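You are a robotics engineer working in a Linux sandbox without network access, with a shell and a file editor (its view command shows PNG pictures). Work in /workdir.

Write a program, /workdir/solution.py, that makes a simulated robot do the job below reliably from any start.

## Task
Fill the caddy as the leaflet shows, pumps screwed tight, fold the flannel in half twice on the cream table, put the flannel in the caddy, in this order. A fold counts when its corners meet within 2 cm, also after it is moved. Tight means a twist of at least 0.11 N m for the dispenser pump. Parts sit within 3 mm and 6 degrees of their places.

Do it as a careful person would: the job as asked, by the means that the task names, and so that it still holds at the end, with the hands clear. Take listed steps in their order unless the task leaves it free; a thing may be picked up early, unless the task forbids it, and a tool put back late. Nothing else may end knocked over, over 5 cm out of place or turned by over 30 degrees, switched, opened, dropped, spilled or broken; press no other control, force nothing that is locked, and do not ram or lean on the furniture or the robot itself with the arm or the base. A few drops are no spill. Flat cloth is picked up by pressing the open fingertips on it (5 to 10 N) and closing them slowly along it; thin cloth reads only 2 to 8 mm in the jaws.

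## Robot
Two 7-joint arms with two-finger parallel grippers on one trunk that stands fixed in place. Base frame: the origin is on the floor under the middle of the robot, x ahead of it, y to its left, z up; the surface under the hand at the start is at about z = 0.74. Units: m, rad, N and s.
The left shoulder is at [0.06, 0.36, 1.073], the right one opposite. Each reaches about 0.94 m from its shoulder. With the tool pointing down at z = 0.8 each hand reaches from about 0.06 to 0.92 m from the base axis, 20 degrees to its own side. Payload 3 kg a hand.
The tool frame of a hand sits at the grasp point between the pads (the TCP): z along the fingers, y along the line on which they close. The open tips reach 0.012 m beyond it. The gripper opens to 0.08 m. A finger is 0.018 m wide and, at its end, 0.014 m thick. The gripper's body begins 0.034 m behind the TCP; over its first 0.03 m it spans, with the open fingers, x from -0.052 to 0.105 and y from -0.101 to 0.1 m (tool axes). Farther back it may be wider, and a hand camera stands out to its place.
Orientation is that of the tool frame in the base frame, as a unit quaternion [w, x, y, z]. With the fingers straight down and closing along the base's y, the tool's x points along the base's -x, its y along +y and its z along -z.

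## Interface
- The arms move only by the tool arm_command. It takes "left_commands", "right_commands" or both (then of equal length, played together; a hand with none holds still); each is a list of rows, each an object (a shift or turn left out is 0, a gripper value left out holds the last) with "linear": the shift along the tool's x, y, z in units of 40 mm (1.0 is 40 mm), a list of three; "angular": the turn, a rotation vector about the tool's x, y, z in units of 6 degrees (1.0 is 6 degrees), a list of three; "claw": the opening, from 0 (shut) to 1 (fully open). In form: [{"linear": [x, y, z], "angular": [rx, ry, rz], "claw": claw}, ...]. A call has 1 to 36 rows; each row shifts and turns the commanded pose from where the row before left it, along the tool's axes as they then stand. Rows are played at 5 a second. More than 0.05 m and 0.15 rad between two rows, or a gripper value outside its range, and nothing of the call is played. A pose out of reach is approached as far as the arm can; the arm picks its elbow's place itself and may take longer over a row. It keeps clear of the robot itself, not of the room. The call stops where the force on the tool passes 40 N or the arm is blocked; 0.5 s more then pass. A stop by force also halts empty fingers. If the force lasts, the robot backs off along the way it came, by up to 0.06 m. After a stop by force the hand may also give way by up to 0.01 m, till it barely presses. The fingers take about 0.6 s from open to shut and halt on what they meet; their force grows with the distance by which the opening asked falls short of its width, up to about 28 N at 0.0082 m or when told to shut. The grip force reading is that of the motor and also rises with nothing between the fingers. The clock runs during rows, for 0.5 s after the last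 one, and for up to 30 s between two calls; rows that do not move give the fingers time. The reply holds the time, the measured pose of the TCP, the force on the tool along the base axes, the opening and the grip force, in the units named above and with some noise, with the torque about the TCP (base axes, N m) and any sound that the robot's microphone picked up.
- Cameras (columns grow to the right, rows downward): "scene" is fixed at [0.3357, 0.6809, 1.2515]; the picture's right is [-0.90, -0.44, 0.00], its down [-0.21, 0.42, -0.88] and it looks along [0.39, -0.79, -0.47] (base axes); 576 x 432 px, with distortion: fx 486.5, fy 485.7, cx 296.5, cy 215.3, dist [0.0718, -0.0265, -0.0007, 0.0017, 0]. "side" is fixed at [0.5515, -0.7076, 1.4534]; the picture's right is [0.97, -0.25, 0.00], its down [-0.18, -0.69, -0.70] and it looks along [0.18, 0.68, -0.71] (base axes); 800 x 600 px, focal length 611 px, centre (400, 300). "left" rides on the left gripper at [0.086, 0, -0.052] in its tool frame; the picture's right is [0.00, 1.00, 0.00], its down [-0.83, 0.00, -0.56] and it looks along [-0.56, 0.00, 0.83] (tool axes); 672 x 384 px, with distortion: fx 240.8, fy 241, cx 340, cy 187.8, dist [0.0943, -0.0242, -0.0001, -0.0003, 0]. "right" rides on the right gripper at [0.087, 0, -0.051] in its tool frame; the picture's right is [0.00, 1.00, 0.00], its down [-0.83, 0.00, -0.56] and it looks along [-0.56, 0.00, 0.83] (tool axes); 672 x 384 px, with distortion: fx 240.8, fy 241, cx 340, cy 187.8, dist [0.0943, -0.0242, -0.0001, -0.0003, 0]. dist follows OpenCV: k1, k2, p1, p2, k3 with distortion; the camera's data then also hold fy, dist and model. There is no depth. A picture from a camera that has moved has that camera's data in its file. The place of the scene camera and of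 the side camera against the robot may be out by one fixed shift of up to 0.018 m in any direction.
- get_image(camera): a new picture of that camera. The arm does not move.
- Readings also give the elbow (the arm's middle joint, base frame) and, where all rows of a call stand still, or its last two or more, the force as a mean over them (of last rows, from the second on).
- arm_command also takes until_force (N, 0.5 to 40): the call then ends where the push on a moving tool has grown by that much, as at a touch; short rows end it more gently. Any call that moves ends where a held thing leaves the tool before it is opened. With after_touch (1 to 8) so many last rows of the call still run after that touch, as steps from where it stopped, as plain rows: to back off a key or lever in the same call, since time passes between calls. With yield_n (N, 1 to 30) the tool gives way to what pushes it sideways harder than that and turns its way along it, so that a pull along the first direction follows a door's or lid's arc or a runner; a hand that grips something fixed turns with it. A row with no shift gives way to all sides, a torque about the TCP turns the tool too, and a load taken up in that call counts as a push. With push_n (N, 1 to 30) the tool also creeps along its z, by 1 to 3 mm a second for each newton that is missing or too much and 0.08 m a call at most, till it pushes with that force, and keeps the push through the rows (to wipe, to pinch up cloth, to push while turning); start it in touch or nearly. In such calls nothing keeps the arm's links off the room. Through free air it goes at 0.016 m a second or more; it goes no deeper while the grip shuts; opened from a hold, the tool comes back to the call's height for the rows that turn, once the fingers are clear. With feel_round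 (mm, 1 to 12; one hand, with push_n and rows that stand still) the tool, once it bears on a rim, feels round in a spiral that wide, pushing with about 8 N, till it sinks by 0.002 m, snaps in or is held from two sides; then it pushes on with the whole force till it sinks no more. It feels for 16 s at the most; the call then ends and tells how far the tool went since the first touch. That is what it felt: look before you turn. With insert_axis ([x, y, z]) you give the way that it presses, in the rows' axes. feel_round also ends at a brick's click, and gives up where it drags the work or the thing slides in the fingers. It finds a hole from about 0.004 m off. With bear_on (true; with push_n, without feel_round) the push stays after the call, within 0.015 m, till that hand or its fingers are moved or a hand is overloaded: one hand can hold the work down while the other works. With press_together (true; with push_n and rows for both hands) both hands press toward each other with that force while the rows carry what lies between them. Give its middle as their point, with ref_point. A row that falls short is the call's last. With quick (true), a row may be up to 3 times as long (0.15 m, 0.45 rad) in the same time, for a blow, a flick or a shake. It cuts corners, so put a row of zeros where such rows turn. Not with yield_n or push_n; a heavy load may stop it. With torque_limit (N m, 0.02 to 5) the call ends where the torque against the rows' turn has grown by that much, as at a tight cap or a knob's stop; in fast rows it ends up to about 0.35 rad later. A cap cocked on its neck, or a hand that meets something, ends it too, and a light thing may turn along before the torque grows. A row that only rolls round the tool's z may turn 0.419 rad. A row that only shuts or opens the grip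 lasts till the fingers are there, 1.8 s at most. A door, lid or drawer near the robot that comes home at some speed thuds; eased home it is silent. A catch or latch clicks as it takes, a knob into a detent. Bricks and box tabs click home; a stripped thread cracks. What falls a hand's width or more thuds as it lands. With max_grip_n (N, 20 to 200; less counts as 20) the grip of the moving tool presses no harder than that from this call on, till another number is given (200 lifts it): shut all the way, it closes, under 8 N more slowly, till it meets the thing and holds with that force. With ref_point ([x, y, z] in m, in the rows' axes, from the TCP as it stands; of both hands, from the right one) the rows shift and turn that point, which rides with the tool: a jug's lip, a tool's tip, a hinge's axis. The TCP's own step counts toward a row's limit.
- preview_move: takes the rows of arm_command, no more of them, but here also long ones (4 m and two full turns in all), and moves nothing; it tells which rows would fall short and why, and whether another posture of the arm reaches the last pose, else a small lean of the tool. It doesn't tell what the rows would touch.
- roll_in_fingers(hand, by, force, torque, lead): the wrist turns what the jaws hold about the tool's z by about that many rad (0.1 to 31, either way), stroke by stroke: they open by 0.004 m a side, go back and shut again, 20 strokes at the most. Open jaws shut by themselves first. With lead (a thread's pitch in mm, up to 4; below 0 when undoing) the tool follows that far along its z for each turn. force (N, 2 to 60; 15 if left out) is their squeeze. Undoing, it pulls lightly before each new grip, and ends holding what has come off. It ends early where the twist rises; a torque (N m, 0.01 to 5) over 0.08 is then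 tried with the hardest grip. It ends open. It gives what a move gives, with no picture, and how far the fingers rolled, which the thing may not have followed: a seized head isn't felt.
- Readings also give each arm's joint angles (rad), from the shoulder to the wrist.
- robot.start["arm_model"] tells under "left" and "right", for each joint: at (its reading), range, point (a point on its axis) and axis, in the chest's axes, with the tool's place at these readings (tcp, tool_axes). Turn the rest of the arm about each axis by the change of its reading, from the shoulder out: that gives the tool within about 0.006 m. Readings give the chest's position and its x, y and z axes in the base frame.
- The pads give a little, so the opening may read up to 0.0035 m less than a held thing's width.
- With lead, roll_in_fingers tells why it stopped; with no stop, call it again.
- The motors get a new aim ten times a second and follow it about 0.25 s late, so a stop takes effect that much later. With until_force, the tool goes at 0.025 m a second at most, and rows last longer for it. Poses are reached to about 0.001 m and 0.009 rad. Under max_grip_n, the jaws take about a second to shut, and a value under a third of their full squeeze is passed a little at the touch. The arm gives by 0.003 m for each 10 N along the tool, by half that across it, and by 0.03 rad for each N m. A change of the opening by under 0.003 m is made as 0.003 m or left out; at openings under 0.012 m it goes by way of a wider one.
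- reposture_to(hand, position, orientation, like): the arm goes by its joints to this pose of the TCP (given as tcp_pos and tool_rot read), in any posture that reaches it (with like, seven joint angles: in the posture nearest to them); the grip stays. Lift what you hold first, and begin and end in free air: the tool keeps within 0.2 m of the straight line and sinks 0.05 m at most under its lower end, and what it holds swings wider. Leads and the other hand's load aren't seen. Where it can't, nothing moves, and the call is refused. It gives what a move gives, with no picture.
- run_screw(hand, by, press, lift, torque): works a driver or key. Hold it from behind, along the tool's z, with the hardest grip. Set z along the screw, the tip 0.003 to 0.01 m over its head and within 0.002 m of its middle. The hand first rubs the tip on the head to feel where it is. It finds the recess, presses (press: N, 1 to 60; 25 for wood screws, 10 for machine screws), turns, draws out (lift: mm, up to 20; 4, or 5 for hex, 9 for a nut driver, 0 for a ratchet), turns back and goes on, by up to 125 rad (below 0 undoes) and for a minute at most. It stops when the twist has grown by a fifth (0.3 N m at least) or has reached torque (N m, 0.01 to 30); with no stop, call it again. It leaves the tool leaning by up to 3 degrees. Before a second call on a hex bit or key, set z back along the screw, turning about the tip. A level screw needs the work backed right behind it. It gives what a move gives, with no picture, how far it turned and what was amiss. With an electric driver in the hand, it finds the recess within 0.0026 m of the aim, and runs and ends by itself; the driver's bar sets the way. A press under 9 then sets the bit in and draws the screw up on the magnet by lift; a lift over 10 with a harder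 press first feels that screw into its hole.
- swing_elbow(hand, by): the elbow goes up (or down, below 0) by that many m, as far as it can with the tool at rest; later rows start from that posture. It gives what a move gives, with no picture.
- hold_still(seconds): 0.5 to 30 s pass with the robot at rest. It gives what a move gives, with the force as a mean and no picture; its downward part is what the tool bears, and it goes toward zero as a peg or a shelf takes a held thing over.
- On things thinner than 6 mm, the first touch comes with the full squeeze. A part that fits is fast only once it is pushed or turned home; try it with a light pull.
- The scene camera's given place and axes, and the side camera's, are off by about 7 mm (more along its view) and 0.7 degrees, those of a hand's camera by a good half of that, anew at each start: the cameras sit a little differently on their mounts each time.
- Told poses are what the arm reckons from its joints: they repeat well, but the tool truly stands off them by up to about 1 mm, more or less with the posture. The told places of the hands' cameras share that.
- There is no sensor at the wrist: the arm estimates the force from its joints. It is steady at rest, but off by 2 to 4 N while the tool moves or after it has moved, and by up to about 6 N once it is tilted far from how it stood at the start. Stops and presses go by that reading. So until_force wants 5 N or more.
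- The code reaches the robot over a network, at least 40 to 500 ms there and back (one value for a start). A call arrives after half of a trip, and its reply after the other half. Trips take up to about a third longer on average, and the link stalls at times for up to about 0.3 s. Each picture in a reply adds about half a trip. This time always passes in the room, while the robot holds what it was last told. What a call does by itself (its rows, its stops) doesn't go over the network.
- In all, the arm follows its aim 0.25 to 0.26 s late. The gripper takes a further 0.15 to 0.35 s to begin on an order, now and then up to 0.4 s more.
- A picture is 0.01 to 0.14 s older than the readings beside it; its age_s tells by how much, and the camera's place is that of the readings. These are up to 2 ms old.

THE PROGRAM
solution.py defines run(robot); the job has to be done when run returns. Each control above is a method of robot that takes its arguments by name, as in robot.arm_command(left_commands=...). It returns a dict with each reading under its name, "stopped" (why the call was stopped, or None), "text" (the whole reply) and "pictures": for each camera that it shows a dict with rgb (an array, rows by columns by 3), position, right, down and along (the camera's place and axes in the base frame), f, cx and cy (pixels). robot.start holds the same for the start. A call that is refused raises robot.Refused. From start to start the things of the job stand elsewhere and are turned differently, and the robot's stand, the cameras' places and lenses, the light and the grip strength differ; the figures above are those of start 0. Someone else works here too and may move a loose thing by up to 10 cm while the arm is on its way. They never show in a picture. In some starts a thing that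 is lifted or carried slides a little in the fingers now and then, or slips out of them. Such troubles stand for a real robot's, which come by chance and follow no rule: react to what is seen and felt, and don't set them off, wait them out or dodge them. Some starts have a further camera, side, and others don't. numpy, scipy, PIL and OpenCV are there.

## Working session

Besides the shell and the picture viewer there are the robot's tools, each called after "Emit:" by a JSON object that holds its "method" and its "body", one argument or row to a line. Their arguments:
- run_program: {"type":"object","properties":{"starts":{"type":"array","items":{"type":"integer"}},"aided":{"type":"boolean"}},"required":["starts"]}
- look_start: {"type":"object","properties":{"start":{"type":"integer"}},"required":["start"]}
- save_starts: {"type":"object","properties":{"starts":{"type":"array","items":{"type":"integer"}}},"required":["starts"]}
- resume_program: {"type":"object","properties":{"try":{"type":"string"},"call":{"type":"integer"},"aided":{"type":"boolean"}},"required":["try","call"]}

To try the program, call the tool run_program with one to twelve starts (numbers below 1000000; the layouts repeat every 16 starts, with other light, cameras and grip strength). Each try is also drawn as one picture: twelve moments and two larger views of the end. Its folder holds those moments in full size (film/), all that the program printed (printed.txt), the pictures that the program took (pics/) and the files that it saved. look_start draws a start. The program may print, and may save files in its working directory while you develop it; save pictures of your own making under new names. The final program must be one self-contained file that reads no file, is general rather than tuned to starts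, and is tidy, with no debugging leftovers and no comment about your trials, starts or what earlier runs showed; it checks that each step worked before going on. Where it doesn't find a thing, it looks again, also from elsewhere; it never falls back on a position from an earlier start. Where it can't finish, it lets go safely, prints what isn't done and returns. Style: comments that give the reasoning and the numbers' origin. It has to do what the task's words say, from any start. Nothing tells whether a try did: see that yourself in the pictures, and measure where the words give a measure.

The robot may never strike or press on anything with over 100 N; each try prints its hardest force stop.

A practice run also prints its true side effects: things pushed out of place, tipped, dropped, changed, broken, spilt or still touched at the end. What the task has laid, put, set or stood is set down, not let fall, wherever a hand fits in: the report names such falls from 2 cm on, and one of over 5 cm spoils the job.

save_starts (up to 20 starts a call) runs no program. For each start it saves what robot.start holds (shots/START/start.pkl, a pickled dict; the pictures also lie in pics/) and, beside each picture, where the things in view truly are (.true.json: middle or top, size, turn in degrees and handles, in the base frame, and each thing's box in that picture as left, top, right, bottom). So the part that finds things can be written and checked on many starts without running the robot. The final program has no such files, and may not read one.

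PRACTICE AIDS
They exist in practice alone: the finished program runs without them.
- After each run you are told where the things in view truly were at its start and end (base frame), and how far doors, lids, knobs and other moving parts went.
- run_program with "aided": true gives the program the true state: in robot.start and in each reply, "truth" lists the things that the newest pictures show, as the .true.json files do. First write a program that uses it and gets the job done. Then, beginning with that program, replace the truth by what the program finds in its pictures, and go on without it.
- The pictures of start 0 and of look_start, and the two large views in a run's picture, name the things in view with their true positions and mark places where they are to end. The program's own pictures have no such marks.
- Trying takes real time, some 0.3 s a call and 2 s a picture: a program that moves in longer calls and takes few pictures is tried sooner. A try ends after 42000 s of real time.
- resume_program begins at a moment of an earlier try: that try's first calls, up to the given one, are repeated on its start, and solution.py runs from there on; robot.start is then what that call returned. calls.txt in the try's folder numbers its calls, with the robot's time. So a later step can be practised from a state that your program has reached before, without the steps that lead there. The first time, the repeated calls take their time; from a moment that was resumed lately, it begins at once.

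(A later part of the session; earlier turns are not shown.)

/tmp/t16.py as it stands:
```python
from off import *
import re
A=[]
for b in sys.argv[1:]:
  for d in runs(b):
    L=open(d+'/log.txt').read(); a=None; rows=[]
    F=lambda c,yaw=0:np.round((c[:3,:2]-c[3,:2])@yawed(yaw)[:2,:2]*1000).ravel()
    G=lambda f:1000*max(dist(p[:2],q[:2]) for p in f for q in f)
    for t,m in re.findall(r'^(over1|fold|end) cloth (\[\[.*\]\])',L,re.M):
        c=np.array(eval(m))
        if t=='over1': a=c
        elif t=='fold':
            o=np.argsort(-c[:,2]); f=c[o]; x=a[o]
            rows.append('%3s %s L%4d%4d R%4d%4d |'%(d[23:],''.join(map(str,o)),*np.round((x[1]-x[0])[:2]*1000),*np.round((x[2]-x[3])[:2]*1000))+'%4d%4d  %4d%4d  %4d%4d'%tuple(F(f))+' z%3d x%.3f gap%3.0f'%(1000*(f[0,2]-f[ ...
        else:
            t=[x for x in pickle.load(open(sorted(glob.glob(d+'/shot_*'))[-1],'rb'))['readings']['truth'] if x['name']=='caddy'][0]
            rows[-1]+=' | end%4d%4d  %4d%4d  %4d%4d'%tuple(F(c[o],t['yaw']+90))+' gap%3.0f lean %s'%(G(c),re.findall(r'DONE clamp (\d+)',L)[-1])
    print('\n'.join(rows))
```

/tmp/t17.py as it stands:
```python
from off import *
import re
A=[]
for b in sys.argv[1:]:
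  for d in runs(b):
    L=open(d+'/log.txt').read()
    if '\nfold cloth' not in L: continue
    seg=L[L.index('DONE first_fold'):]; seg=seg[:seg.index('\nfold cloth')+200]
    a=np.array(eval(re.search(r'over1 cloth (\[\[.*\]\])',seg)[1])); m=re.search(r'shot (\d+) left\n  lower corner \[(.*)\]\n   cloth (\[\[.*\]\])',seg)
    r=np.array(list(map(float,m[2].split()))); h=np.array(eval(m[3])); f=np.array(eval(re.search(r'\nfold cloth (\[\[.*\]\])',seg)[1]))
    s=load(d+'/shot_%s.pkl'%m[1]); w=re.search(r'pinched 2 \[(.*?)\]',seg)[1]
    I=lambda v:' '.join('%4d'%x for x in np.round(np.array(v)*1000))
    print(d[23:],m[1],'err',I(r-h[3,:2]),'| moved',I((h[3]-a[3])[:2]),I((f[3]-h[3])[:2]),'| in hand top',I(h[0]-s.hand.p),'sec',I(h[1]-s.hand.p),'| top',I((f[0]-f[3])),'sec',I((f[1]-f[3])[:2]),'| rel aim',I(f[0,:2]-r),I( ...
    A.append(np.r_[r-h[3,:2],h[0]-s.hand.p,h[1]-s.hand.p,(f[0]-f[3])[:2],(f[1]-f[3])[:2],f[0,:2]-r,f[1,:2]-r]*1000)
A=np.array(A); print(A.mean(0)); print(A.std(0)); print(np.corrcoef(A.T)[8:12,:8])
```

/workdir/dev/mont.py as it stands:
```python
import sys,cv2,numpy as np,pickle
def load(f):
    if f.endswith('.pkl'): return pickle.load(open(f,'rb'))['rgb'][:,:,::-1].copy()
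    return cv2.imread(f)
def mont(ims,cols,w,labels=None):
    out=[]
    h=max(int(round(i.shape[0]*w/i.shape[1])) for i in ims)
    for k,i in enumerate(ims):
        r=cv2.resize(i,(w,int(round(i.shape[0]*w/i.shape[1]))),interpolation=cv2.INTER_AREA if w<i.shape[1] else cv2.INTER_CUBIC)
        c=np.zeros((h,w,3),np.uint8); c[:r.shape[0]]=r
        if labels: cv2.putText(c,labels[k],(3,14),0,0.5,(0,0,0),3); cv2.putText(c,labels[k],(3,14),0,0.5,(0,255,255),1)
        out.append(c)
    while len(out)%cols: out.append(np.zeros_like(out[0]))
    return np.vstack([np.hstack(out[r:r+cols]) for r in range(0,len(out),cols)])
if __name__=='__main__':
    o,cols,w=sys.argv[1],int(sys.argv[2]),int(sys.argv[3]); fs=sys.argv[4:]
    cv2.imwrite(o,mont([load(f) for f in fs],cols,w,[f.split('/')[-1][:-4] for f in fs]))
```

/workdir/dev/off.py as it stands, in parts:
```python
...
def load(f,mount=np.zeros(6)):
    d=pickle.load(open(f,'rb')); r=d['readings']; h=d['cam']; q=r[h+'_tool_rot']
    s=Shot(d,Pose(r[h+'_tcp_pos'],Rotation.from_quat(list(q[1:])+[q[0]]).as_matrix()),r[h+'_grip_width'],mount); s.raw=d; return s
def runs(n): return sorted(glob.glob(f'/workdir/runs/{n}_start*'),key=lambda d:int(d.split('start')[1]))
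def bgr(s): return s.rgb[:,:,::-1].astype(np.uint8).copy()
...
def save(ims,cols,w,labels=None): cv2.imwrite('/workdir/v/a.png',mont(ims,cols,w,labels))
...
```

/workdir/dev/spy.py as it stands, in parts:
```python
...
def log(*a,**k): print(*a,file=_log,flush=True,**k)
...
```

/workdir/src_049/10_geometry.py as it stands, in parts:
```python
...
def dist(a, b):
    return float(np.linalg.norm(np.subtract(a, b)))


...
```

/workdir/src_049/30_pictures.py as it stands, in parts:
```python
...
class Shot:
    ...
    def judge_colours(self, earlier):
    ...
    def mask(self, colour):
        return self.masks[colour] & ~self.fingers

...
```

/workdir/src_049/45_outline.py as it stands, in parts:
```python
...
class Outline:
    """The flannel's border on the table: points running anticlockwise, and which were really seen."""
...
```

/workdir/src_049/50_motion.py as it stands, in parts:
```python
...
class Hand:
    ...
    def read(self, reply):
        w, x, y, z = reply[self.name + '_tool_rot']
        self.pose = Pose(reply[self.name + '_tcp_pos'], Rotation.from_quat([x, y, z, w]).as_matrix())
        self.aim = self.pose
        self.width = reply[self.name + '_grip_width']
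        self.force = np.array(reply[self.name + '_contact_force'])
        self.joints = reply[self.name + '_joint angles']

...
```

Emit:
{"method": "run_program", "body": {
  "starts": [580,708,724,740,756,772,788,804,820,836,852,868],
  "aided": true
}}

```text
start 580: the program ran to its end; ended at 65 s after 44 calls; force stops 0; side effects: none; picture: runs/051_start580/film.png
truly, at the start (base frame, m): caddy middle [0.851, -0.329, 0.755], turned -92.0 degrees; hand wash bottle middle [0.633, -0.181, 0.789], turned -79.0 degrees; hand lotion bottle middle [0.636, -0.295, 0.789], turned -102.0 degrees; soap bar middle [0.705, -0.157, 0.771], turned 8.0 degrees; dispenser pump middle [0.639, -0.427, 0.805], turned -108.0 degrees; dispenser pump middle [0.62, -0.484, 0.805], turned -108.0 degrees; flannel middle [0.765, 0.273, 0.761], its own corners [[0.864, 0.296, 0.744], [0.808, 0.173, 0.743], [0.818, 0.22, 0.769], [0.692, 0.39, 0.743]], 31% lying open; cream table top [0.915, -0.02, 0.74], turned -90.0 degrees; caddy top [0.85, -0.36, 0.746], turned -92.0 degrees; pump holder middle [0.636, -0.457, 0.777], turned -108.0 degrees
truly, at the end (base frame, m): caddy middle [0.851, -0.329, 0.755], turned -92.0 degrees; hand wash bottle middle [0.633, -0.181, 0.789], turned -79.0 degrees; hand lotion bottle middle [0.636, -0.295, 0.789], turned -102.0 degrees; soap bar middle [0.705, -0.157, 0.771], turned 8.0 degrees; dispenser pump middle [0.639, -0.427, 0.805], turned -108.0 degrees; dispenser pump middle [0.62, -0.484, 0.805], turned -108.0 degrees; flannel middle [0.709, 0.167, 0.756], its own corners [[0.615, 0.26, 0.743], [0.788, 0.28, 0.743], [0.75, 0.213, 0.77], [0.645, 0.005, 0.743]], 45% lying open; cream table top [0.915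, -0.02, 0.74], turned -90.0 degrees; caddy top [0.85, -0.36, 0.746], turned -92.0 degrees; leaflet middle [1.074, -0.16, 0.873], turned -90.0 degrees
[] 308 65.0

start 708: the program ran to its end; ended at 247 s after 108 calls; force stops 0; side effects: none; picture: runs/051_start708/film.png
truly, at the start (base frame, m): caddy middle [0.851, -0.329, 0.755], turned -92.0 degrees; hand wash bottle middle [0.633, -0.181, 0.789], turned -79.0 degrees; hand lotion bottle middle [0.636, -0.295, 0.789], turned -102.0 degrees; soap bar middle [0.705, -0.157, 0.771], turned 8.0 degrees; dispenser pump middle [0.639, -0.427, 0.805], turned -108.0 degrees; dispenser pump middle [0.62, -0.484, 0.805], turned -108.0 degrees; flannel middle [0.765, 0.273, 0.761], its own corners [[0.864, 0.296, 0.744], [0.808, 0.173, 0.743], [0.818, 0.22, 0.769], [0.692, 0.39, 0.743]], 31% lying open; cream table top [0.915, -0.02, 0.74], turned -90.0 degrees; caddy top [0.85, -0.36, 0.746], turned -92.0 degrees; pump holder middle [0.636, -0.457, 0.777], turned -108.0 degrees
truly, at the end (base frame, m): caddy middle [0.851, -0.329, 0.755], turned -92.0 degrees; hand wash bottle middle [0.633, -0.181, 0.789], turned -79.0 degrees; hand lotion bottle middle [0.636, -0.295, 0.789], turned -102.0 degrees; soap bar middle [0.705, -0.157, 0.771], turned 8.0 degrees; dispenser pump middle [0.639, -0.427, 0.805], turned -108.0 degrees; dispenser pump middle [0.62, -0.484, 0.805], turned -108.0 degrees; flannel middle [0.84, -0.353, 0.758], its own corners [[0.765, -0.4, 0.769], [0.771, -0.419, 0.762], [0.762, -0.404, 0.755], [0.762, -0.397, 0.749]], 28% lying open; cream table top [0.915, -0.02, 0.74], turned -90.0 degrees; caddy top [0.85, -0.36, 0.746], turned -92.0 degrees; pump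 holder middle [0.636, -0.457, 0.777], turned -108.0 degrees; leaflet middle [1.074, -0.16, 0.873], turned -90.0 degrees
(0.008, 0.012, 6.0)
Not done: the flannel's corners lie 28 mm apart.
[(23, 28), 24] 1229 245.8

start 724: the program ran to its end; ended at 204 s after 110 calls; force stops 0; side effects: none; picture: runs/051_start724/film.png
truly, at the start (base frame, m): caddy middle [0.851, -0.329, 0.755], turned -92.0 degrees; hand wash bottle middle [0.633, -0.181, 0.789], turned -79.0 degrees; hand lotion bottle middle [0.636, -0.294, 0.789], turned -102.0 degrees; soap bar middle [0.705, -0.157, 0.771], turned 8.0 degrees; dispenser pump middle [0.639, -0.427, 0.805], turned -108.0 degrees; dispenser pump middle [0.62, -0.483, 0.805], turned -108.0 degrees; flannel middle [0.765, 0.273, 0.761], its own corners [[0.864, 0.297, 0.744], [0.808, 0.173, 0.743], [0.818, 0.22, 0.769], [0.692, 0.39, 0.743]], 31% lying open; cream table top [0.915, -0.02, 0.74], turned -90.0 degrees; caddy top [0.85, -0.36, 0.746], turned -92.0 degrees; pump holder middle [0.636, -0.457, 0.777], turned -108.0 degrees
truly, at the end (base frame, m): caddy middle [0.851, -0.329, 0.755], turned -92.0 degrees; hand wash bottle middle [0.633, -0.181, 0.789], turned -79.0 degrees; hand lotion bottle middle [0.636, -0.294, 0.789], turned -102.0 degrees; soap bar middle [0.705, -0.157, 0.771], turned 8.0 degrees; dispenser pump middle [0.639, -0.427, 0.805], turned -108.0 degrees; dispenser pump middle [0.62, -0.483, 0.805], turned -108.0 degrees; flannel middle [0.842, -0.352, 0.758], its own corners [[0.773, -0.396, 0.771], [0.772, -0.415, 0.764], [0.77, -0.413, 0.755], [0.768, -0.407, 0.749]], 27% lying open; cream table top [0.915, -0.02, 0.74], turned -90.0 degrees; caddy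 top [0.85, -0.36, 0.746], turned -92.0 degrees; pump holder middle [0.636, -0.457, 0.777], turned -108.0 degrees; leaflet middle [1.074, -0.16, 0.873], turned -90.0 degrees
(0.002, 0.008, 4.0)
Not done: the flannel's corners lie 20 mm apart.
[(16, 20), 19] 1123 203.9

start 740: the program ran to its end; ended at 227 s after 108 calls; force stops 0; side effects: none; picture: runs/051_start740/film.png
truly, at the start (base frame, m): caddy middle [0.851, -0.329, 0.755], turned -92.0 degrees; hand wash bottle middle [0.633, -0.181, 0.789], turned -79.0 degrees; hand lotion bottle middle [0.636, -0.295, 0.789], turned -102.0 degrees; soap bar middle [0.705, -0.157, 0.771], turned 8.0 degrees; dispenser pump middle [0.639, -0.427, 0.805], turned -108.0 degrees; dispenser pump middle [0.62, -0.484, 0.805], turned -108.0 degrees; flannel middle [0.765, 0.273, 0.761], its own corners [[0.864, 0.296, 0.744], [0.808, 0.173, 0.743], [0.818, 0.22, 0.769], [0.692, 0.39, 0.743]], 31% lying open; cream table top [0.915, -0.02, 0.74], turned -90.0 degrees; caddy top [0.85, -0.36, 0.746], turned -92.0 degrees; pump holder middle [0.636, -0.457, 0.777], turned -108.0 degrees
truly, at the end (base frame, m): caddy middle [0.851, -0.329, 0.755], turned -92.0 degrees; hand wash bottle middle [0.633, -0.181, 0.789], turned -79.0 degrees; hand lotion bottle middle [0.636, -0.295, 0.789], turned -102.0 degrees; soap bar middle [0.705, -0.157, 0.771], turned 8.0 degrees; dispenser pump middle [0.639, -0.427, 0.805], turned -108.0 degrees; dispenser pump middle [0.62, -0.484, 0.805], turned -108.0 degrees; flannel middle [0.842, -0.36, 0.758], its own corners [[0.77, -0.401, 0.771], [0.774, -0.424, 0.765], [0.763, -0.415, 0.754], [0.764, -0.409, 0.749]], 28% lying open; cream table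 top [0.915, -0.02, 0.74], turned -90.0 degrees; caddy top [0.85, -0.36, 0.746], turned -92.0 degrees; pump holder middle [0.636, -0.457, 0.777], turned -108.0 degrees; leaflet middle [1.074, -0.16, 0.873], turned -90.0 degrees
(0.002, 0.008, 6.5)
Not done: the flannel's corners lie 31 mm apart.
[(21, 31), 23] 1175 226.5

start 756: the program ran to its end; ended at 202 s after 107 calls; force stops 0; side effects: none; picture: runs/051_start756/film.png
truly, at the start (base frame, m): caddy middle [0.851, -0.329, 0.755], turned -92.0 degrees; hand wash bottle middle [0.633, -0.181, 0.789], turned -79.0 degrees; hand lotion bottle middle [0.636, -0.294, 0.789], turned -102.0 degrees; soap bar middle [0.705, -0.157, 0.771], turned 8.0 degrees; dispenser pump middle [0.639, -0.427, 0.805], turned -108.0 degrees; dispenser pump middle [0.62, -0.483, 0.805], turned -108.0 degrees; flannel middle [0.765, 0.273, 0.761], its own corners [[0.864, 0.297, 0.744], [0.808, 0.173, 0.743], [0.818, 0.22, 0.769], [0.692, 0.39, 0.743]], 31% lying open; cream table top [0.915, -0.02, 0.74], turned -90.0 degrees; caddy top [0.85, -0.36, 0.746], turned -92.0 degrees; pump holder middle [0.636, -0.457, 0.777], turned -108.0 degrees
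truly, at the end (base frame, m): caddy middle [0.851, -0.329, 0.755], turned -92.0 degrees; hand wash bottle middle [0.633, -0.181, 0.789], turned -79.0 degrees; hand lotion bottle middle [0.636, -0.294, 0.789], turned -102.0 degrees; soap bar middle [0.705, -0.157, 0.771], turned 8.0 degrees; dispenser pump middle [0.639, -0.427, 0.805], turned -108.0 degrees; dispenser pump middle [0.62, -0.483, 0.805], turned -108.0 degrees; flannel middle [0.84, -0.356, 0.758], its own corners [[0.771, -0.406, 0.77], [0.777, -0.425, 0.764], [0.767, -0.417, 0.754], [0.769, -0.411, 0.749]], 27% lying open; cream table top [0.915, -0.02, 0.74], turned -90.0 degrees; caddy top [0.85, -0.36, 0.746], turned -92.0 degrees; pump holder middle [0.636, -0.457, 0.777], turned -108.0 degrees; leaflet middle [1.074, -0.16, 0.873], turned -90.0 degrees
(0.008, 0.012, 6.0)
Not done: the flannel's corners lie 23 mm apart.
[(18, 23), 20] 1088 201.4

start 772: the program ran to its end; ended at 221 s after 107 calls; force stops 0; side effects: none; picture: runs/051_start772/film.png
truly, at the start (base frame, m): caddy middle [0.851, -0.329, 0.755], turned -92.0 degrees; hand wash bottle middle [0.633, -0.181, 0.789], turned -79.0 degrees; hand lotion bottle middle [0.636, -0.294, 0.789], turned -102.0 degrees; soap bar middle [0.705, -0.157, 0.771], turned 8.0 degrees; dispenser pump middle [0.639, -0.427, 0.805], turned -108.0 degrees; dispenser pump middle [0.62, -0.483, 0.805], turned -108.0 degrees; flannel middle [0.765, 0.273, 0.761], its own corners [[0.864, 0.297, 0.744], [0.808, 0.173, 0.743], [0.818, 0.22, 0.769], [0.692, 0.39, 0.743]], 31% lying open; cream table top [0.915, -0.02, 0.74], turned -90.0 degrees; caddy top [0.85, -0.36, 0.746], turned -92.0 degrees; pump holder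 middle [0.636, -0.457, 0.777], turned -108.0 degrees
truly, at the end (base frame, m): caddy middle [0.851, -0.329, 0.755], turned -92.0 degrees; hand wash bottle middle [0.633, -0.181, 0.789], turned -79.0 degrees; hand lotion bottle middle [0.636, -0.294, 0.789], turned -102.0 degrees; soap bar middle [0.705, -0.157, 0.771], turned 8.0 degrees; dispenser pump middle [0.639, -0.427, 0.805], turned -108.0 degrees; dispenser pump middle [0.62, -0.483, 0.805], turned -108.0 degrees; flannel middle [0.842, -0.359, 0.758], its own corners [[0.769, -0.401, 0.77], [0.769, -0.42, 0.762], [0.767, -0.418, 0.754], [0.769, -0.409, 0.749]], 27% lying open; cream table top [0.915, -0.02, 0.74], turned -90.0 degrees; caddy top [0.85, -0.36, 0.746], turned -92.0 degrees; pump holder middle [0.636, -0.457, 0.777], turned -108.0 degrees; leaflet middle [1.074, -0.16, 0.873], turned -90.0 degrees
(0.002, 0.008, 4.0)
[(16, 17), 19] 1181 220.7

start 788: the program ran to its end; ended at 241 s after 107 calls; force stops 0; side effects: none; picture: runs/051_start788/film.png
truly, at the start (base frame, m): caddy middle [0.851, -0.329, 0.755], turned -92.0 degrees; hand wash bottle middle [0.633, -0.181, 0.789], turned -79.0 degrees; hand lotion bottle middle [0.636, -0.295, 0.789], turned -102.0 degrees; soap bar middle [0.705, -0.157, 0.771], turned 8.0 degrees; dispenser pump middle [0.639, -0.427, 0.805], turned -108.0 degrees; dispenser pump middle [0.62, -0.484, 0.805], turned -108.0 degrees; flannel middle [0.765, 0.273, 0.761], its own corners [[0.864, 0.296, 0.744], [0.808, 0.173, 0.743], [0.818, 0.22, 0.769], [0.692, 0.39, 0.743]], 31% lying open; cream table top [0.915, -0.02, 0.74], turned -90.0 degrees; caddy top [0.85, -0.36, 0.746], turned -92.0 degrees; pump holder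 middle [0.636, -0.457, 0.777], turned -108.0 degrees
truly, at the end (base frame, m): caddy middle [0.851, -0.329, 0.755], turned -92.0 degrees; hand wash bottle middle [0.633, -0.181, 0.789], turned -79.0 degrees; hand lotion bottle middle [0.636, -0.295, 0.789], turned -102.0 degrees; soap bar middle [0.705, -0.157, 0.771], turned 8.0 degrees; dispenser pump middle [0.639, -0.427, 0.805], turned -108.0 degrees; dispenser pump middle [0.62, -0.484, 0.805], turned -108.0 degrees; flannel middle [0.844, -0.363, 0.758], its own corners [[0.776, -0.414, 0.769], [0.78, -0.433, 0.762], [0.765, -0.414, 0.755], [0.766, -0.41, 0.749]], 28% lying open; cream table top [0.915, -0.02, 0.74], turned -90.0 degrees; caddy top [0.85, -0.36, 0.746], turned -92.0 degrees; pump holder middle [0.636, -0.457, 0.777], turned -108.0 degrees; leaflet middle [1.074, -0.16, 0.873], turned -90.0 degrees
(0.002, 0.008, 6.5)
Not done: the flannel's corners lie 26 mm apart.
[(22, 26), 27] 1219 240.1

start 804: the program ran to its end; ended at 206 s after 107 calls; force stops 0; side effects: none; picture: runs/051_start804/film.png
truly, at the start (base frame, m): caddy middle [0.851, -0.329, 0.755], turned -92.0 degrees; hand wash bottle middle [0.633, -0.181, 0.789], turned -79.0 degrees; hand lotion bottle middle [0.636, -0.294, 0.789], turned -102.0 degrees; soap bar middle [0.705, -0.157, 0.771], turned 8.0 degrees; dispenser pump middle [0.639, -0.427, 0.805], turned -108.0 degrees; dispenser pump middle [0.62, -0.483, 0.805], turned -108.0 degrees; flannel middle [0.765, 0.273, 0.761], its own corners [[0.864, 0.297, 0.744], [0.808, 0.173, 0.743], [0.818, 0.22, 0.769], [0.692, 0.39, 0.743]], 31% lying open; cream table top [0.915, -0.02, 0.74], turned -90.0 degrees; caddy top [0.85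, -0.36, 0.746], turned -92.0 degrees; pump holder middle [0.636, -0.457, 0.777], turned -108.0 degrees
truly, at the end (base frame, m): caddy middle [0.851, -0.329, 0.755], turned -92.0 degrees; hand wash bottle middle [0.633, -0.181, 0.789], turned -79.0 degrees; hand lotion bottle middle [0.636, -0.294, 0.789], turned -102.0 degrees; soap bar middle [0.705, -0.157, 0.771], turned 8.0 degrees; dispenser pump middle [0.639, -0.427, 0.805], turned -108.0 degrees; dispenser pump middle [0.62, -0.483, 0.805], turned -108.0 degrees; flannel middle [0.837, -0.357, 0.758], its own corners [[0.762, -0.401, 0.771], [0.765, -0.417, 0.764], [0.764, -0.42, 0.754], [0.771, -0.415, 0.749]], 27% lying open; cream table top [0.915, -0.02, 0.74], turned -90.0 degrees; caddy top [0.85, -0.36, 0.746], turned -92.0 degrees; pump holder middle [0.636, -0.457, 0.777], turned -108.0 degrees; leaflet middle [1.074, -0.16, 0.873], turned -90.0 degrees
(0.008, 0.012, 6.0)
Not done: the flannel's corners lie 35 mm apart.
[(17, 35), 19] 1157 205.8

start 820: the program ran to its end; ended at 238 s after 107 calls; force stops 0; side effects: none; picture: runs/051_start820/film.png
truly, at the start (base frame, m): caddy middle [0.851, -0.329, 0.755], turned -92.0 degrees; hand wash bottle middle [0.633, -0.181, 0.789], turned -79.0 degrees; hand lotion bottle middle [0.636, -0.294, 0.789], turned -102.0 degrees; soap bar middle [0.705, -0.157, 0.771], turned 8.0 degrees; dispenser pump middle [0.639, -0.427, 0.805], turned -108.0 degrees; dispenser pump middle [0.62, -0.483, 0.805], turned -108.0 degrees; flannel middle [0.765, 0.273, 0.761], its own corners [[0.864, 0.297, 0.744], [0.808, 0.173, 0.743], [0.818, 0.22, 0.769], [0.692, 0.39, 0.743]], 31% lying open; cream table top [0.915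, -0.02, 0.74], turned -90.0 degrees; caddy top [0.85, -0.36, 0.746], turned -92.0 degrees; pump holder middle [0.636, -0.457, 0.777], turned -108.0 degrees
truly, at the end (base frame, m): caddy middle [0.851, -0.329, 0.755], turned -92.0 degrees; hand wash bottle middle [0.633, -0.181, 0.789], turned -79.0 degrees; hand lotion bottle middle [0.636, -0.294, 0.789], turned -102.0 degrees; soap bar middle [0.705, -0.157, 0.771], turned 8.0 degrees; dispenser pump middle [0.639, -0.427, 0.805], turned -108.0 degrees; dispenser pump middle [0.62, -0.483, 0.805], turned -108.0 degrees; flannel middle [0.835, -0.356, 0.758], its own corners [[0.765, -0.398, 0.769], [0.762, -0.419, 0.763], [0.762, -0.418, 0.754], [0.766, -0.41, 0.749]], 27% lying open; cream table top [0.915, -0.02, 0.74], turned -90.0 degrees; caddy top [0.85, -0.36, 0.746], turned -92.0 degrees; pump holder middle [0.636, -0.457, 0.777], turned -108.0 degrees; leaflet middle [1.074, -0.16, 0.873], turned -90.0 degrees
(0.002, 0.008, 4.0)
Not done: the flannel's corners lie 35 mm apart.
[(17, 35), 21] 1269 236.8

start 836: the program ran to its end; ended at 227 s after 107 calls; force stops 0; side effects: none; picture: runs/051_start836/film.png
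truly, at the start (base frame, m): caddy middle [0.851, -0.329, 0.755], turned -92.0 degrees; hand wash bottle middle [0.633, -0.181, 0.789], turned -79.0 degrees; hand lotion bottle middle [0.636, -0.295, 0.789], turned -102.0 degrees; soap bar middle [0.705, -0.157, 0.771], turned 8.0 degrees; dispenser pump middle [0.639, -0.427, 0.805], turned -108.0 degrees; dispenser pump middle [0.62, -0.484, 0.805], turned -108.0 degrees; flannel middle [0.765, 0.273, 0.761], its own corners [[0.864, 0.296, 0.744], [0.808, 0.173, 0.743], [0.818, 0.22, 0.769], [0.692, 0.39, 0.743]], 31% lying open; cream table top [0.915, -0.02, 0.74], turned -90.0 degrees; caddy top [0.85, -0.36, 0.746], turned -92.0 degrees; pump holder middle [0.636, -0.457, 0.777], turned -108.0 degrees
truly, at the end (base frame, m): caddy middle [0.851, -0.329, 0.755], turned -92.0 degrees; hand wash bottle middle [0.633, -0.181, 0.789], turned -79.0 degrees; hand lotion bottle middle [0.636, -0.295, 0.789], turned -102.0 degrees; soap bar middle [0.705, -0.157, 0.771], turned 8.0 degrees; dispenser pump middle [0.639, -0.427, 0.805], turned -108.0 degrees; dispenser pump middle [0.62, -0.484, 0.805], turned -108.0 degrees; flannel middle [0.843, -0.359, 0.758], its own corners [[0.77, -0.398, 0.772], [0.776, -0.423, 0.765], [0.766, -0.417, 0.754], [0.767, -0.41, 0.749]], 27% lying open; cream table top [0.915, -0.02, 0.74], turned -90.0 degrees; caddy top [0.85, -0.36, 0.746], turned -92.0 degrees; pump holder middle [0.636, -0.457, 0.777], turned -108.0 degrees; leaflet middle [1.074, -0.16, 0.873], turned -90.0 degrees
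(0.002, 0.008, 6.5)
Not done: the flannel's corners lie 24 mm apart.
[(21, 24), 26] 1197 225.9

start 852: the program ran to its end; ended at 198 s after 107 calls; force stops 0; side effects: none; picture: runs/051_start852/film.png
truly, at the start (base frame, m): caddy middle [0.851, -0.329, 0.755], turned -92.0 degrees; hand wash bottle middle [0.633, -0.181, 0.789], turned -79.0 degrees; hand lotion bottle middle [0.636, -0.294, 0.789], turned -102.0 degrees; soap bar middle [0.705, -0.157, 0.771], turned 8.0 degrees; dispenser pump middle [0.639, -0.427, 0.805], turned -108.0 degrees; dispenser pump middle [0.62, -0.483, 0.805], turned -108.0 degrees; flannel middle [0.765, 0.273, 0.761], its own corners [[0.864, 0.297, 0.744], [0.808, 0.173, 0.743], [0.818, 0.22, 0.769], [0.692, 0.39, 0.743]], 31% lying open; cream table top [0.915, -0.02, 0.74], turned -90.0 degrees; caddy top [0.85, -0.36, 0.746], turned -92.0 degrees; pump holder middle [0.636, -0.457, 0.777], turned -108.0 degrees
truly, at the end (base frame, m): caddy middle [0.851, -0.329, 0.755], turned -92.0 degrees; hand wash bottle middle [0.633, -0.181, 0.789], turned -79.0 degrees; hand lotion bottle middle [0.636, -0.294, 0.789], turned -102.0 degrees; soap bar middle [0.705, -0.157, 0.771], turned 8.0 degrees; dispenser pump middle [0.639, -0.427, 0.805], turned -108.0 degrees; dispenser pump middle [0.62, -0.483, 0.805], turned -108.0 degrees; flannel middle [0.837, -0.352, 0.758], its own corners [[0.767, -0.402, 0.769], [0.769, -0.42, 0.762], [0.765, -0.408, 0.754], [0.763, -0.401, 0.749]], 28% lying open; cream table top [0.915, -0.02, 0.74], turned -90.0 degrees; caddy top [0.85, -0.36, 0.746], turned -92.0 degrees; pump holder middle [0.636, -0.457, 0.777], turned -108.0 degrees; leaflet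 middle [1.074, -0.16, 0.873], turned -90.0 degrees
(0.008, 0.012, 6.0)
Not done: the flannel's corners lie 21 mm apart.
[(21, 21), 20] 1093 197.5

start 868: the program ran to its end; ended at 217 s after 106 calls; force stops 0; side effects: none; picture: runs/051_start868/film.png
truly, at the start (base frame, m): caddy middle [0.851, -0.329, 0.755], turned -92.0 degrees; hand wash bottle middle [0.633, -0.181, 0.789], turned -79.0 degrees; hand lotion bottle middle [0.636, -0.294, 0.789], turned -102.0 degrees; soap bar middle [0.705, -0.157, 0.771], turned 8.0 degrees; dispenser pump middle [0.639, -0.427, 0.805], turned -108.0 degrees; dispenser pump middle [0.62, -0.483, 0.805], turned -108.0 degrees; flannel middle [0.765, 0.273, 0.761], its own corners [[0.864, 0.297, 0.744], [0.808, 0.173, 0.743], [0.818, 0.22, 0.769], [0.692, 0.39, 0.743]], 31% lying open; cream table top [0.915, -0.02, 0.74], turned -90.0 degrees; caddy top [0.85, -0.36, 0.746], turned -92.0 degrees; pump holder middle [0.636, -0.457, 0.777], turned -108.0 degrees
truly, at the end (base frame, m): caddy middle [0.851, -0.329, 0.755], turned -92.0 degrees; hand wash bottle middle [0.633, -0.181, 0.789], turned -79.0 degrees; hand lotion bottle middle [0.636, -0.294, 0.789], turned -102.0 degrees; soap bar middle [0.705, -0.157, 0.771], turned 8.0 degrees; dispenser pump middle [0.639, -0.427, 0.805], turned -108.0 degrees; dispenser pump middle [0.62, -0.483, 0.805], turned -108.0 degrees; flannel middle [0.843, -0.359, 0.757], its own corners [[0.776, -0.405, 0.77], [0.775, -0.423, 0.765], [0.763, -0.416, 0.754], [0.763, -0.407, 0.749]], 28% lying open; cream table top [0.915, -0.02, 0.74], turned -90.0 degrees; caddy top [0.85, -0.36, 0.746], turned -92.0 degrees; pump holder middle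 [0.636, -0.457, 0.777], turned -108.0 degrees; leaflet middle [1.074, -0.16, 0.873], turned -90.0 degrees
(0.002, 0.008, 4.0)
Not done: the flannel's corners lie 22 mm apart.
[(18, 22), 20] 1198 216.8
```

```bash
cd /workdir; ./py /tmp/t16.py 051; ./py /tmp/t17.py 051 | head -12; cat > /tmp/v21.py <<'E'
from off import *
ims=[];lab=[]
first=load('runs/051_start580/shot_001.pkl')
for f in sorted(glob.glob('runs/051_start580/shot_*.pkl'))[2:]:
    s=load(f)
    if s.raw['cam']=='left': s.judge_colours(first.cream)
    try: o=Outline(s); a='%.4f seen %.2f'%(o.area,o.seen.mean())
    except Trouble as e: a='-'
    im=bgr(s); cs=cv2.findContours(s.mask('pink').astype(np.uint8),cv2.RETR_LIST,cv2.CHAIN_APPROX_NONE)[0]; cv2.drawContours(im,cs,-1,(255,0,0),1)
    ims.append(im); lab.append(f.split('shot_')[1][:-4]+' '+a); print(lab[-1],s.rgb.mean().round(),(s.rgb.min(2)>=250).mean().round(2))
save(ims,4,450,lab)
E
./py /tmp/v21.py
```

```text
708 0123 L   4 -14 R  -1  -5 |   1  -5     8 -22    -2  -6 z 25 x0.603 gap 23 | end   3  -3    10 -22     0  -7 gap 24 lean 20
724 0123 L  -3 -10 R  -6  -4 |  -5  10    -6  -6    -6  -4 z 23 x0.602 gap 16 | end   5  11     4  -8     2  -6 gap 19 lean 20
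740 0123 L   1  -8 R -10  -1 |  -6   9    -1 -11   -11  -3 z 22 x0.605 gap 21 | end   6   8    11 -15    -1  -6 gap 23 lean 20
756 0123 L   4 -13 R  -8  -4 |  -7   6    -1 -11    -9  -4 z 22 x0.600 gap 18 | end   2   5     8 -14    -2  -6 gap 20 lean 20
772 0123 L  -6 -11 R  -7  -6 |  -8  10   -11  -5    -9  -6 z 20 x0.603 gap 16 | end   0   8     0 -11    -2  -9 gap 19 lean 20
788 0123 L  -1 -13 R  -7  -4 |   0  -5     4 -22    -8  -3 z 22 x0.605 gap 22 | end  10  -4    15 -22    -1  -4 gap 27 lean 20
804 0123 L  -3 -13 R -10  -1 | -12  12   -12   2   -12  -2 z 23 x0.600 gap 17 | end  -9  14    -6  -2    -7  -5 gap 19 lean 20
820 0123 L  -6  -7 R  -9  -1 |  -9  14   -12  -3   -10  -3 z 21 x0.604 gap 17 | end  -1  12    -4  -9    -4  -8 gap 21 lean 20
836 0123 L   1  -9 R -13  -1 | -14  14    -8  -6   -14  -2 z 23 x0.604 gap 21 | end   3  12     9 -13    -1  -7 gap 26 lean 20
852 0123 L   1 -14 R  -2  -6 |  -1  -4     3 -21    -3  -6 z 20 x0.591 gap 21 | end   4  -1     7 -19     2  -7 gap 20 lean 20
868 0123 L  -1  -7 R -11  -2 |  -6  10    -2  -8   -12  -2 z 22 x0.605 gap 18 | end  13   2    13 -16     0  -9 gap 20 lean 20
708 023 err    2   -8 | moved    0    6    0   -1 | in hand top  -53   27  -12 sec  -56    8   19 | top    1   -5   25 sec    8  -22 | rel aim   -1    2    6  -15 0.0065
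724 024 err   -4   -8 | moved    0    7   -1   -8 | in hand top  -51   31   -6 sec  -63    5   17 | top   -5   10   23 sec   -6   -6 | rel aim   -2   10   -3   -6 0.0072
740 023 err   -7   -3 | moved    1    8    0   -7 | in hand top  -50   28   -6 sec  -52    3   27 | top   -6    9   22 sec   -1  -11 | rel aim    1    5    6  -15 0.0069
756 023 err   -5   -8 | moved    0    8    0   -9 | in hand top  -47   31  -12 sec  -52   12   23 | top   -7    6   22 sec   -1  -11 | rel aim   -2    5    4  -12 0.0067
772 023 err   -9   -6 | moved    0    8   -2   -5 | in hand top  -51   25  -10 sec  -64    1   18 | top   -8   10   20 sec  -11   -5 | rel aim   -1   10   -4   -5 0.0074
788 023 err    0   -6 | moved    0    6   -1   -2 | in hand top  -50   30    1 sec  -56   -9   25 | top    0   -5   22 sec    4  -22 | rel aim   -1   -1    3  -18 0.0072
804 023 err  -12    1 | moved    0    7   -1   -1 | in hand top  -50   29  -13 sec  -63    0   15 | top  -12   12   23 sec  -12    2 | rel aim   -1   10   -1    0 0.0075
820 023 err   -8   -4 | moved    0    9   -1  -11 | in hand top  -50   28   -7 sec  -65    2   20 | top   -9   14   21 sec  -12   -3 | rel aim   -2    7   -5  -10 0.0068
836 023 err  -14    1 | moved    0    7    0  -10 | in hand top  -50   25   -8 sec  -54    9   23 | top  -14   14   23 sec   -8   -6 | rel aim    0    3    6  -17 0.0072
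852 023 err   -1   -8 | moved    0    9   -1   -1 | in hand top  -47   29  -12 sec  -54   -3   23 | top   -1   -4   20 sec    3  -21 | rel aim   -1    3    3  -14 0.0066
868 023 err  -10   -3 | moved    0    9    0   -8 | in hand top  -48   26   -7 sec  -54    5   25 | top   -6   10   22 sec   -2   -8 | rel aim    4    5    8  -13 0.007
[ -6.25  -4.54 -49.89  28.23  -8.49 -57.71   3.14  21.33  -6.09   6.45  -3.45 -10.27  -0.47   5.26   2.16 -11.46]
003 0.0342 seen 1.00 209.0 0.08
004 0.0293 seen 1.00 220.0 0.35
005 0.0334 seen 1.00 215.0 0.26
left_-45_25 0.0277 seen 1.00 218.0 0.34
left_-45_45 0.0301 seen 1.00 213.0 0.19
left_-90_10 0.0259 seen 1.00 213.0 0.28
left_-90_25 0.0303 seen 1.00 201.0 0.22
left_-90_45 0.0348 seen 1.00 190.0 0.04
left_0_25 0.0276 seen 1.00 220.0 0.35
left_0_45 0.0265 seen 1.00 193.0 0.12
left_30_10 0.0197 seen 1.00 228.0 0.35
left_30_25 0.0318 seen 1.00 223.0 0.22
left_30_45 0.0155 seen 1.00 222.0 0.3
right_0_45 0.0288 seen 1.00 189.0 0.06
right_45_45 0.0198 seen 1.00 224.0 0.18
right_90_45 0.0251 seen 1.00 197.0 0.03
```

View /workdir/v/a.png

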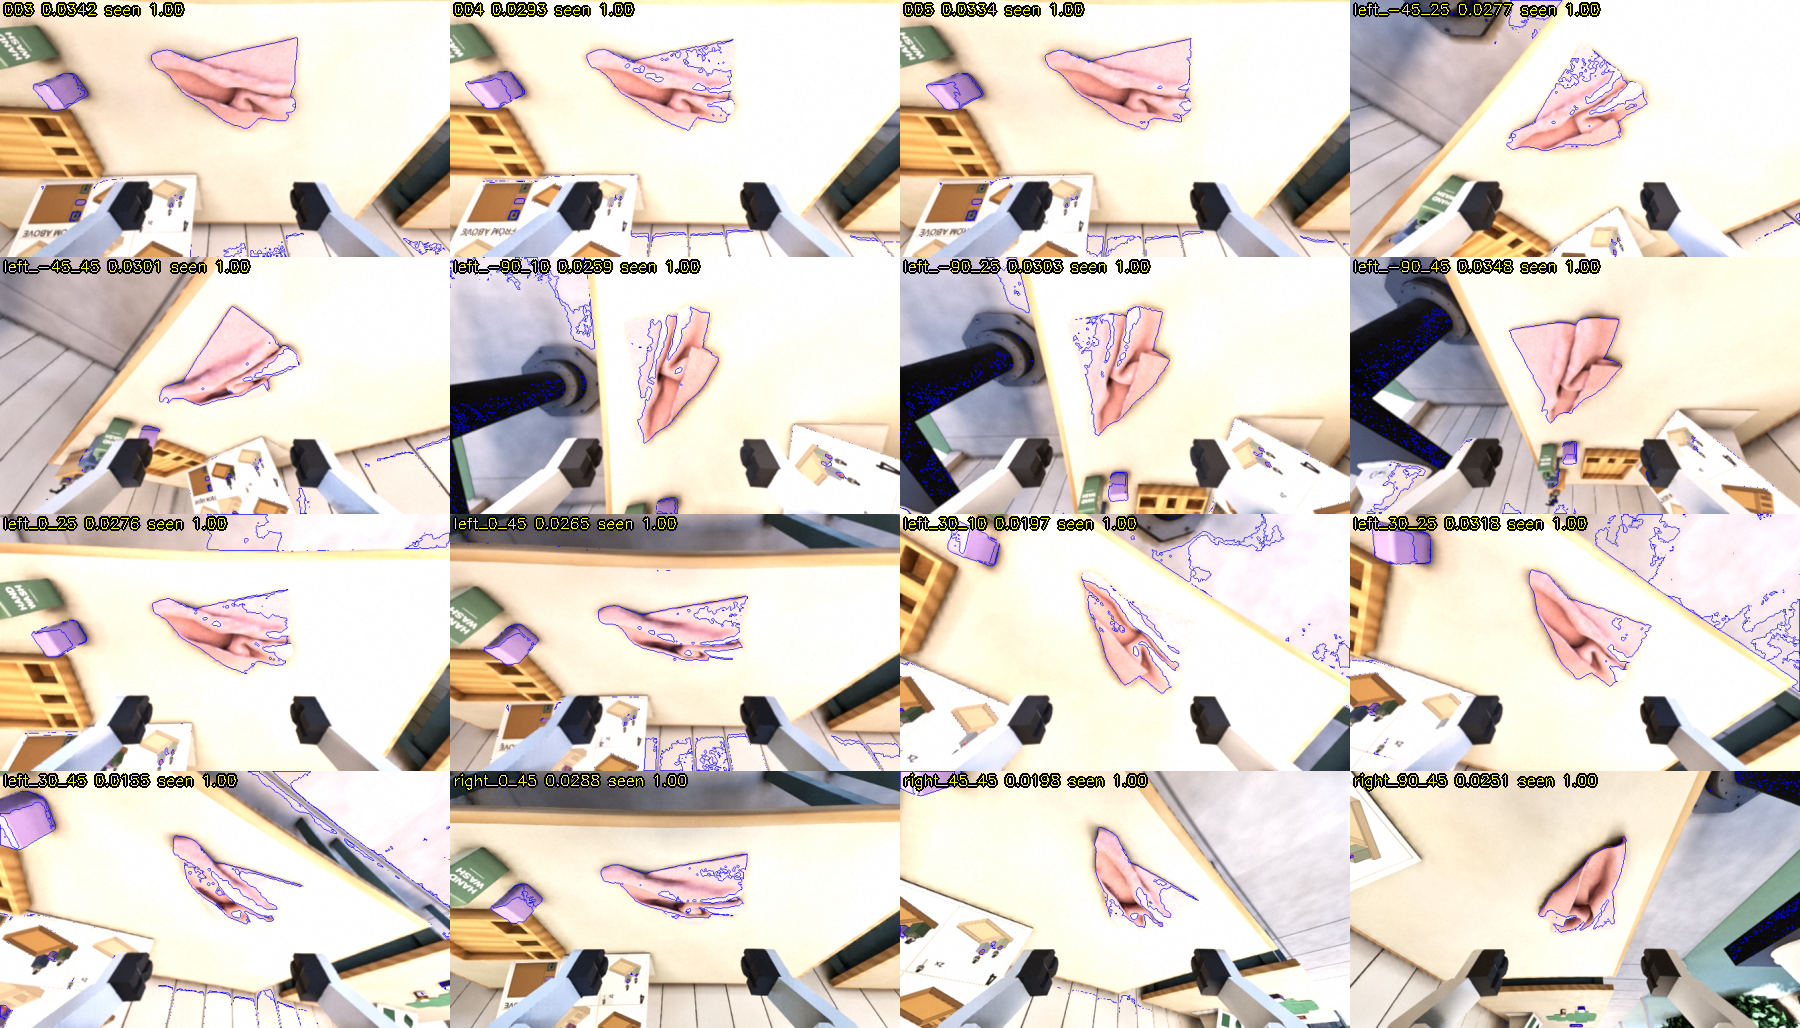

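```bash
cd /workdir; cat > /tmp/t22.py <<'E'
from off import *
import re
R=[]
for b in ['040','041','042','043','044','046','047','048','049','050']:
  for d in runs(b):
    if not os.path.exists(d+'/log.txt'): continue
    L=open(d+'/log.txt').read(); a=None; n=0
    for t,m in re.findall(r'^(over1|over2|end) cloth (\[\[.*\]\])',L,re.M):
        c=np.array(eval(m))
        if t=='over1': a=c
        elif t=='over2' and a is not None:
            o=np.argsort(-c[:,2]); f=c[o]; x=a[o]; n+=1
            if n==1: R.append((b,*((x[1]-x[0])[:2]*1000),*((x[2]-x[3])[:2]*1000),*((f[1]-f[0])[:2]*1000),1000*max(dist(p[:2],q[:2]) for p in f for q in f)))
            a=None
A=np.array([r[1:] for r in R])
for lo,hi in [(-15,0),(-22.5,-15),(-23.5,-22.5),(-24.5,-23.5),(-25.5,-24.5),(-26.5,-25.5),(-28.5,-26.5),(-40,-28.5)]:
    s=(A[:,1]>=lo)&(A[:,1]<hi); print(lo,hi,s.sum(),'sec-top y',np.sort(A[s,5]).astype(int),'x',np.round(A[s,4].mean()),np.round(A[s,4].std()),'gap',np.sort(A[s,6]).astype(int))
for b in sorted({r[0] for r in R}):
    s=np.array([r[0]==b for r in R]); print(b,s.sum(),A[s].mean(0),A[s].std(0))
E
./py /tmp/t22.py
```

```text
-15 0 11 sec-top y [-17 -17 -16 -15 -15 -15 -15 -13 -13 -11  -9] x -1.0 3.0 gap [14 14 15 15 16 17 18 18 19 22 23]
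-22.5 -15 3 sec-top y [-5 -2 -2] x 4.0 3.0 gap [ 7  9 12]
-23.5 -22.5 6 sec-top y [-13 -12 -10 -10  -6  -3] x 3.0 1.0 gap [ 9 10 10 12 14 15]
-24.5 -23.5 11 sec-top y [-9 -8 -6 -6 -6 -4 -4 -4 -2 -2  0] x 3.0 7.0 gap [ 5  7  7  7  8  9  9 10 13 15 18]
-25.5 -24.5 8 sec-top y [-9 -5 -5 -4 -3 -1 -1  4] x 4.0 2.0 gap [ 3  5  6  6  9 10 10 11]
-26.5 -25.5 4 sec-top y [-4 -3  1  2] x 3.0 6.0 gap [10 12 13 14]
-28.5 -26.5 1 sec-top y [1] x 3.0 0.0 gap [5]
-40 -28.5 3 sec-top y [0 0 1] x 4.0 0.0 gap [ 4  5 11]
047 12 [  0.75 -24.42  -3.58   3.5    4.58  -5.08   8.67] [1.3  1.66 1.89 1.5  2.4  3.71 2.99]
048 12 [ -1.5  -24.92  -1.     1.5    2.25  -2.08  11.2 ] [4.99 1.75 2.71 1.76 6.89 2.4  3.52]
049 12 [ -2.33 -24.75  -4.83   2.67   3.    -4.58   9.76] [2.25 2.38 2.97 1.43 1.87 4.89 3.37]
050 11 [ -3.82 -11.36  -3.45  -1.09  -0.82 -14.36  17.69] [2.04 1.72 2.27 1.24 2.76 2.23 2.89]
```

```bash
cd /workdir; cat > /tmp/v22.py <<'E'
from off import *
import re
def pink(s,gain,lim):
    cream=s.cream; smooth=cv2.GaussianBlur(s.rgb,(0,0),0.8); table=cream*np.maximum(smooth[...,2:]/cream[2],1.0)
    logs=np.log((smooth+4)/(np.minimum(table,255.0)+4)); red,blue=logs[...,0]-logs[...,1],logs[...,2]-logs[...,1]
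    st,hue=np.hypot(red,blue),np.degrees(np.arctan2(blue,red)); st=np.where(table[...,1]>lim,gain*st,st)
    return ((hue+12)%360<82)&(st>0.11), (table[...,1]>lim)
ims=[];lab=[]
fs=[('051_start580',n) for n in('003','004','005','left_0_25','left_-45_25','left_30_10')]+[('050_start580',n) for n in('009','011','012','014')]
L=open('runs/048_start302/log.txt').read(); fs+=[('048_start302',n) for n in re.findall(r'shot (\d+) left\nover\d cloth',L)[1:4:2]]
for d,n in fs:
    first=load(f'runs/{d}/shot_001.pkl'); s=load(f'runs/{d}/shot_{n}.pkl'); s.judge_colours(first.cream)
    a0=Outline(s).area; m,b=pink(s,2.5,270); s.masks['pink']=m; a1=Outline(s).area
    im=bgr(s); cv2.drawContours(im,cv2.findContours(s.mask('pink').astype(np.uint8),cv2.RETR_LIST,cv2.CHAIN_APPROX_NONE)[0],-1,(255,0,0),1)
    ims.append(im); lab.append('%s %s %.4f %.4f g%.2f'%(d[-3:],n,a0,a1,(s.rgb.min(2)>=250).mean()))
save(ims,4,450,lab)
E
./py /tmp/v22.py
```

```text
(no output)
```

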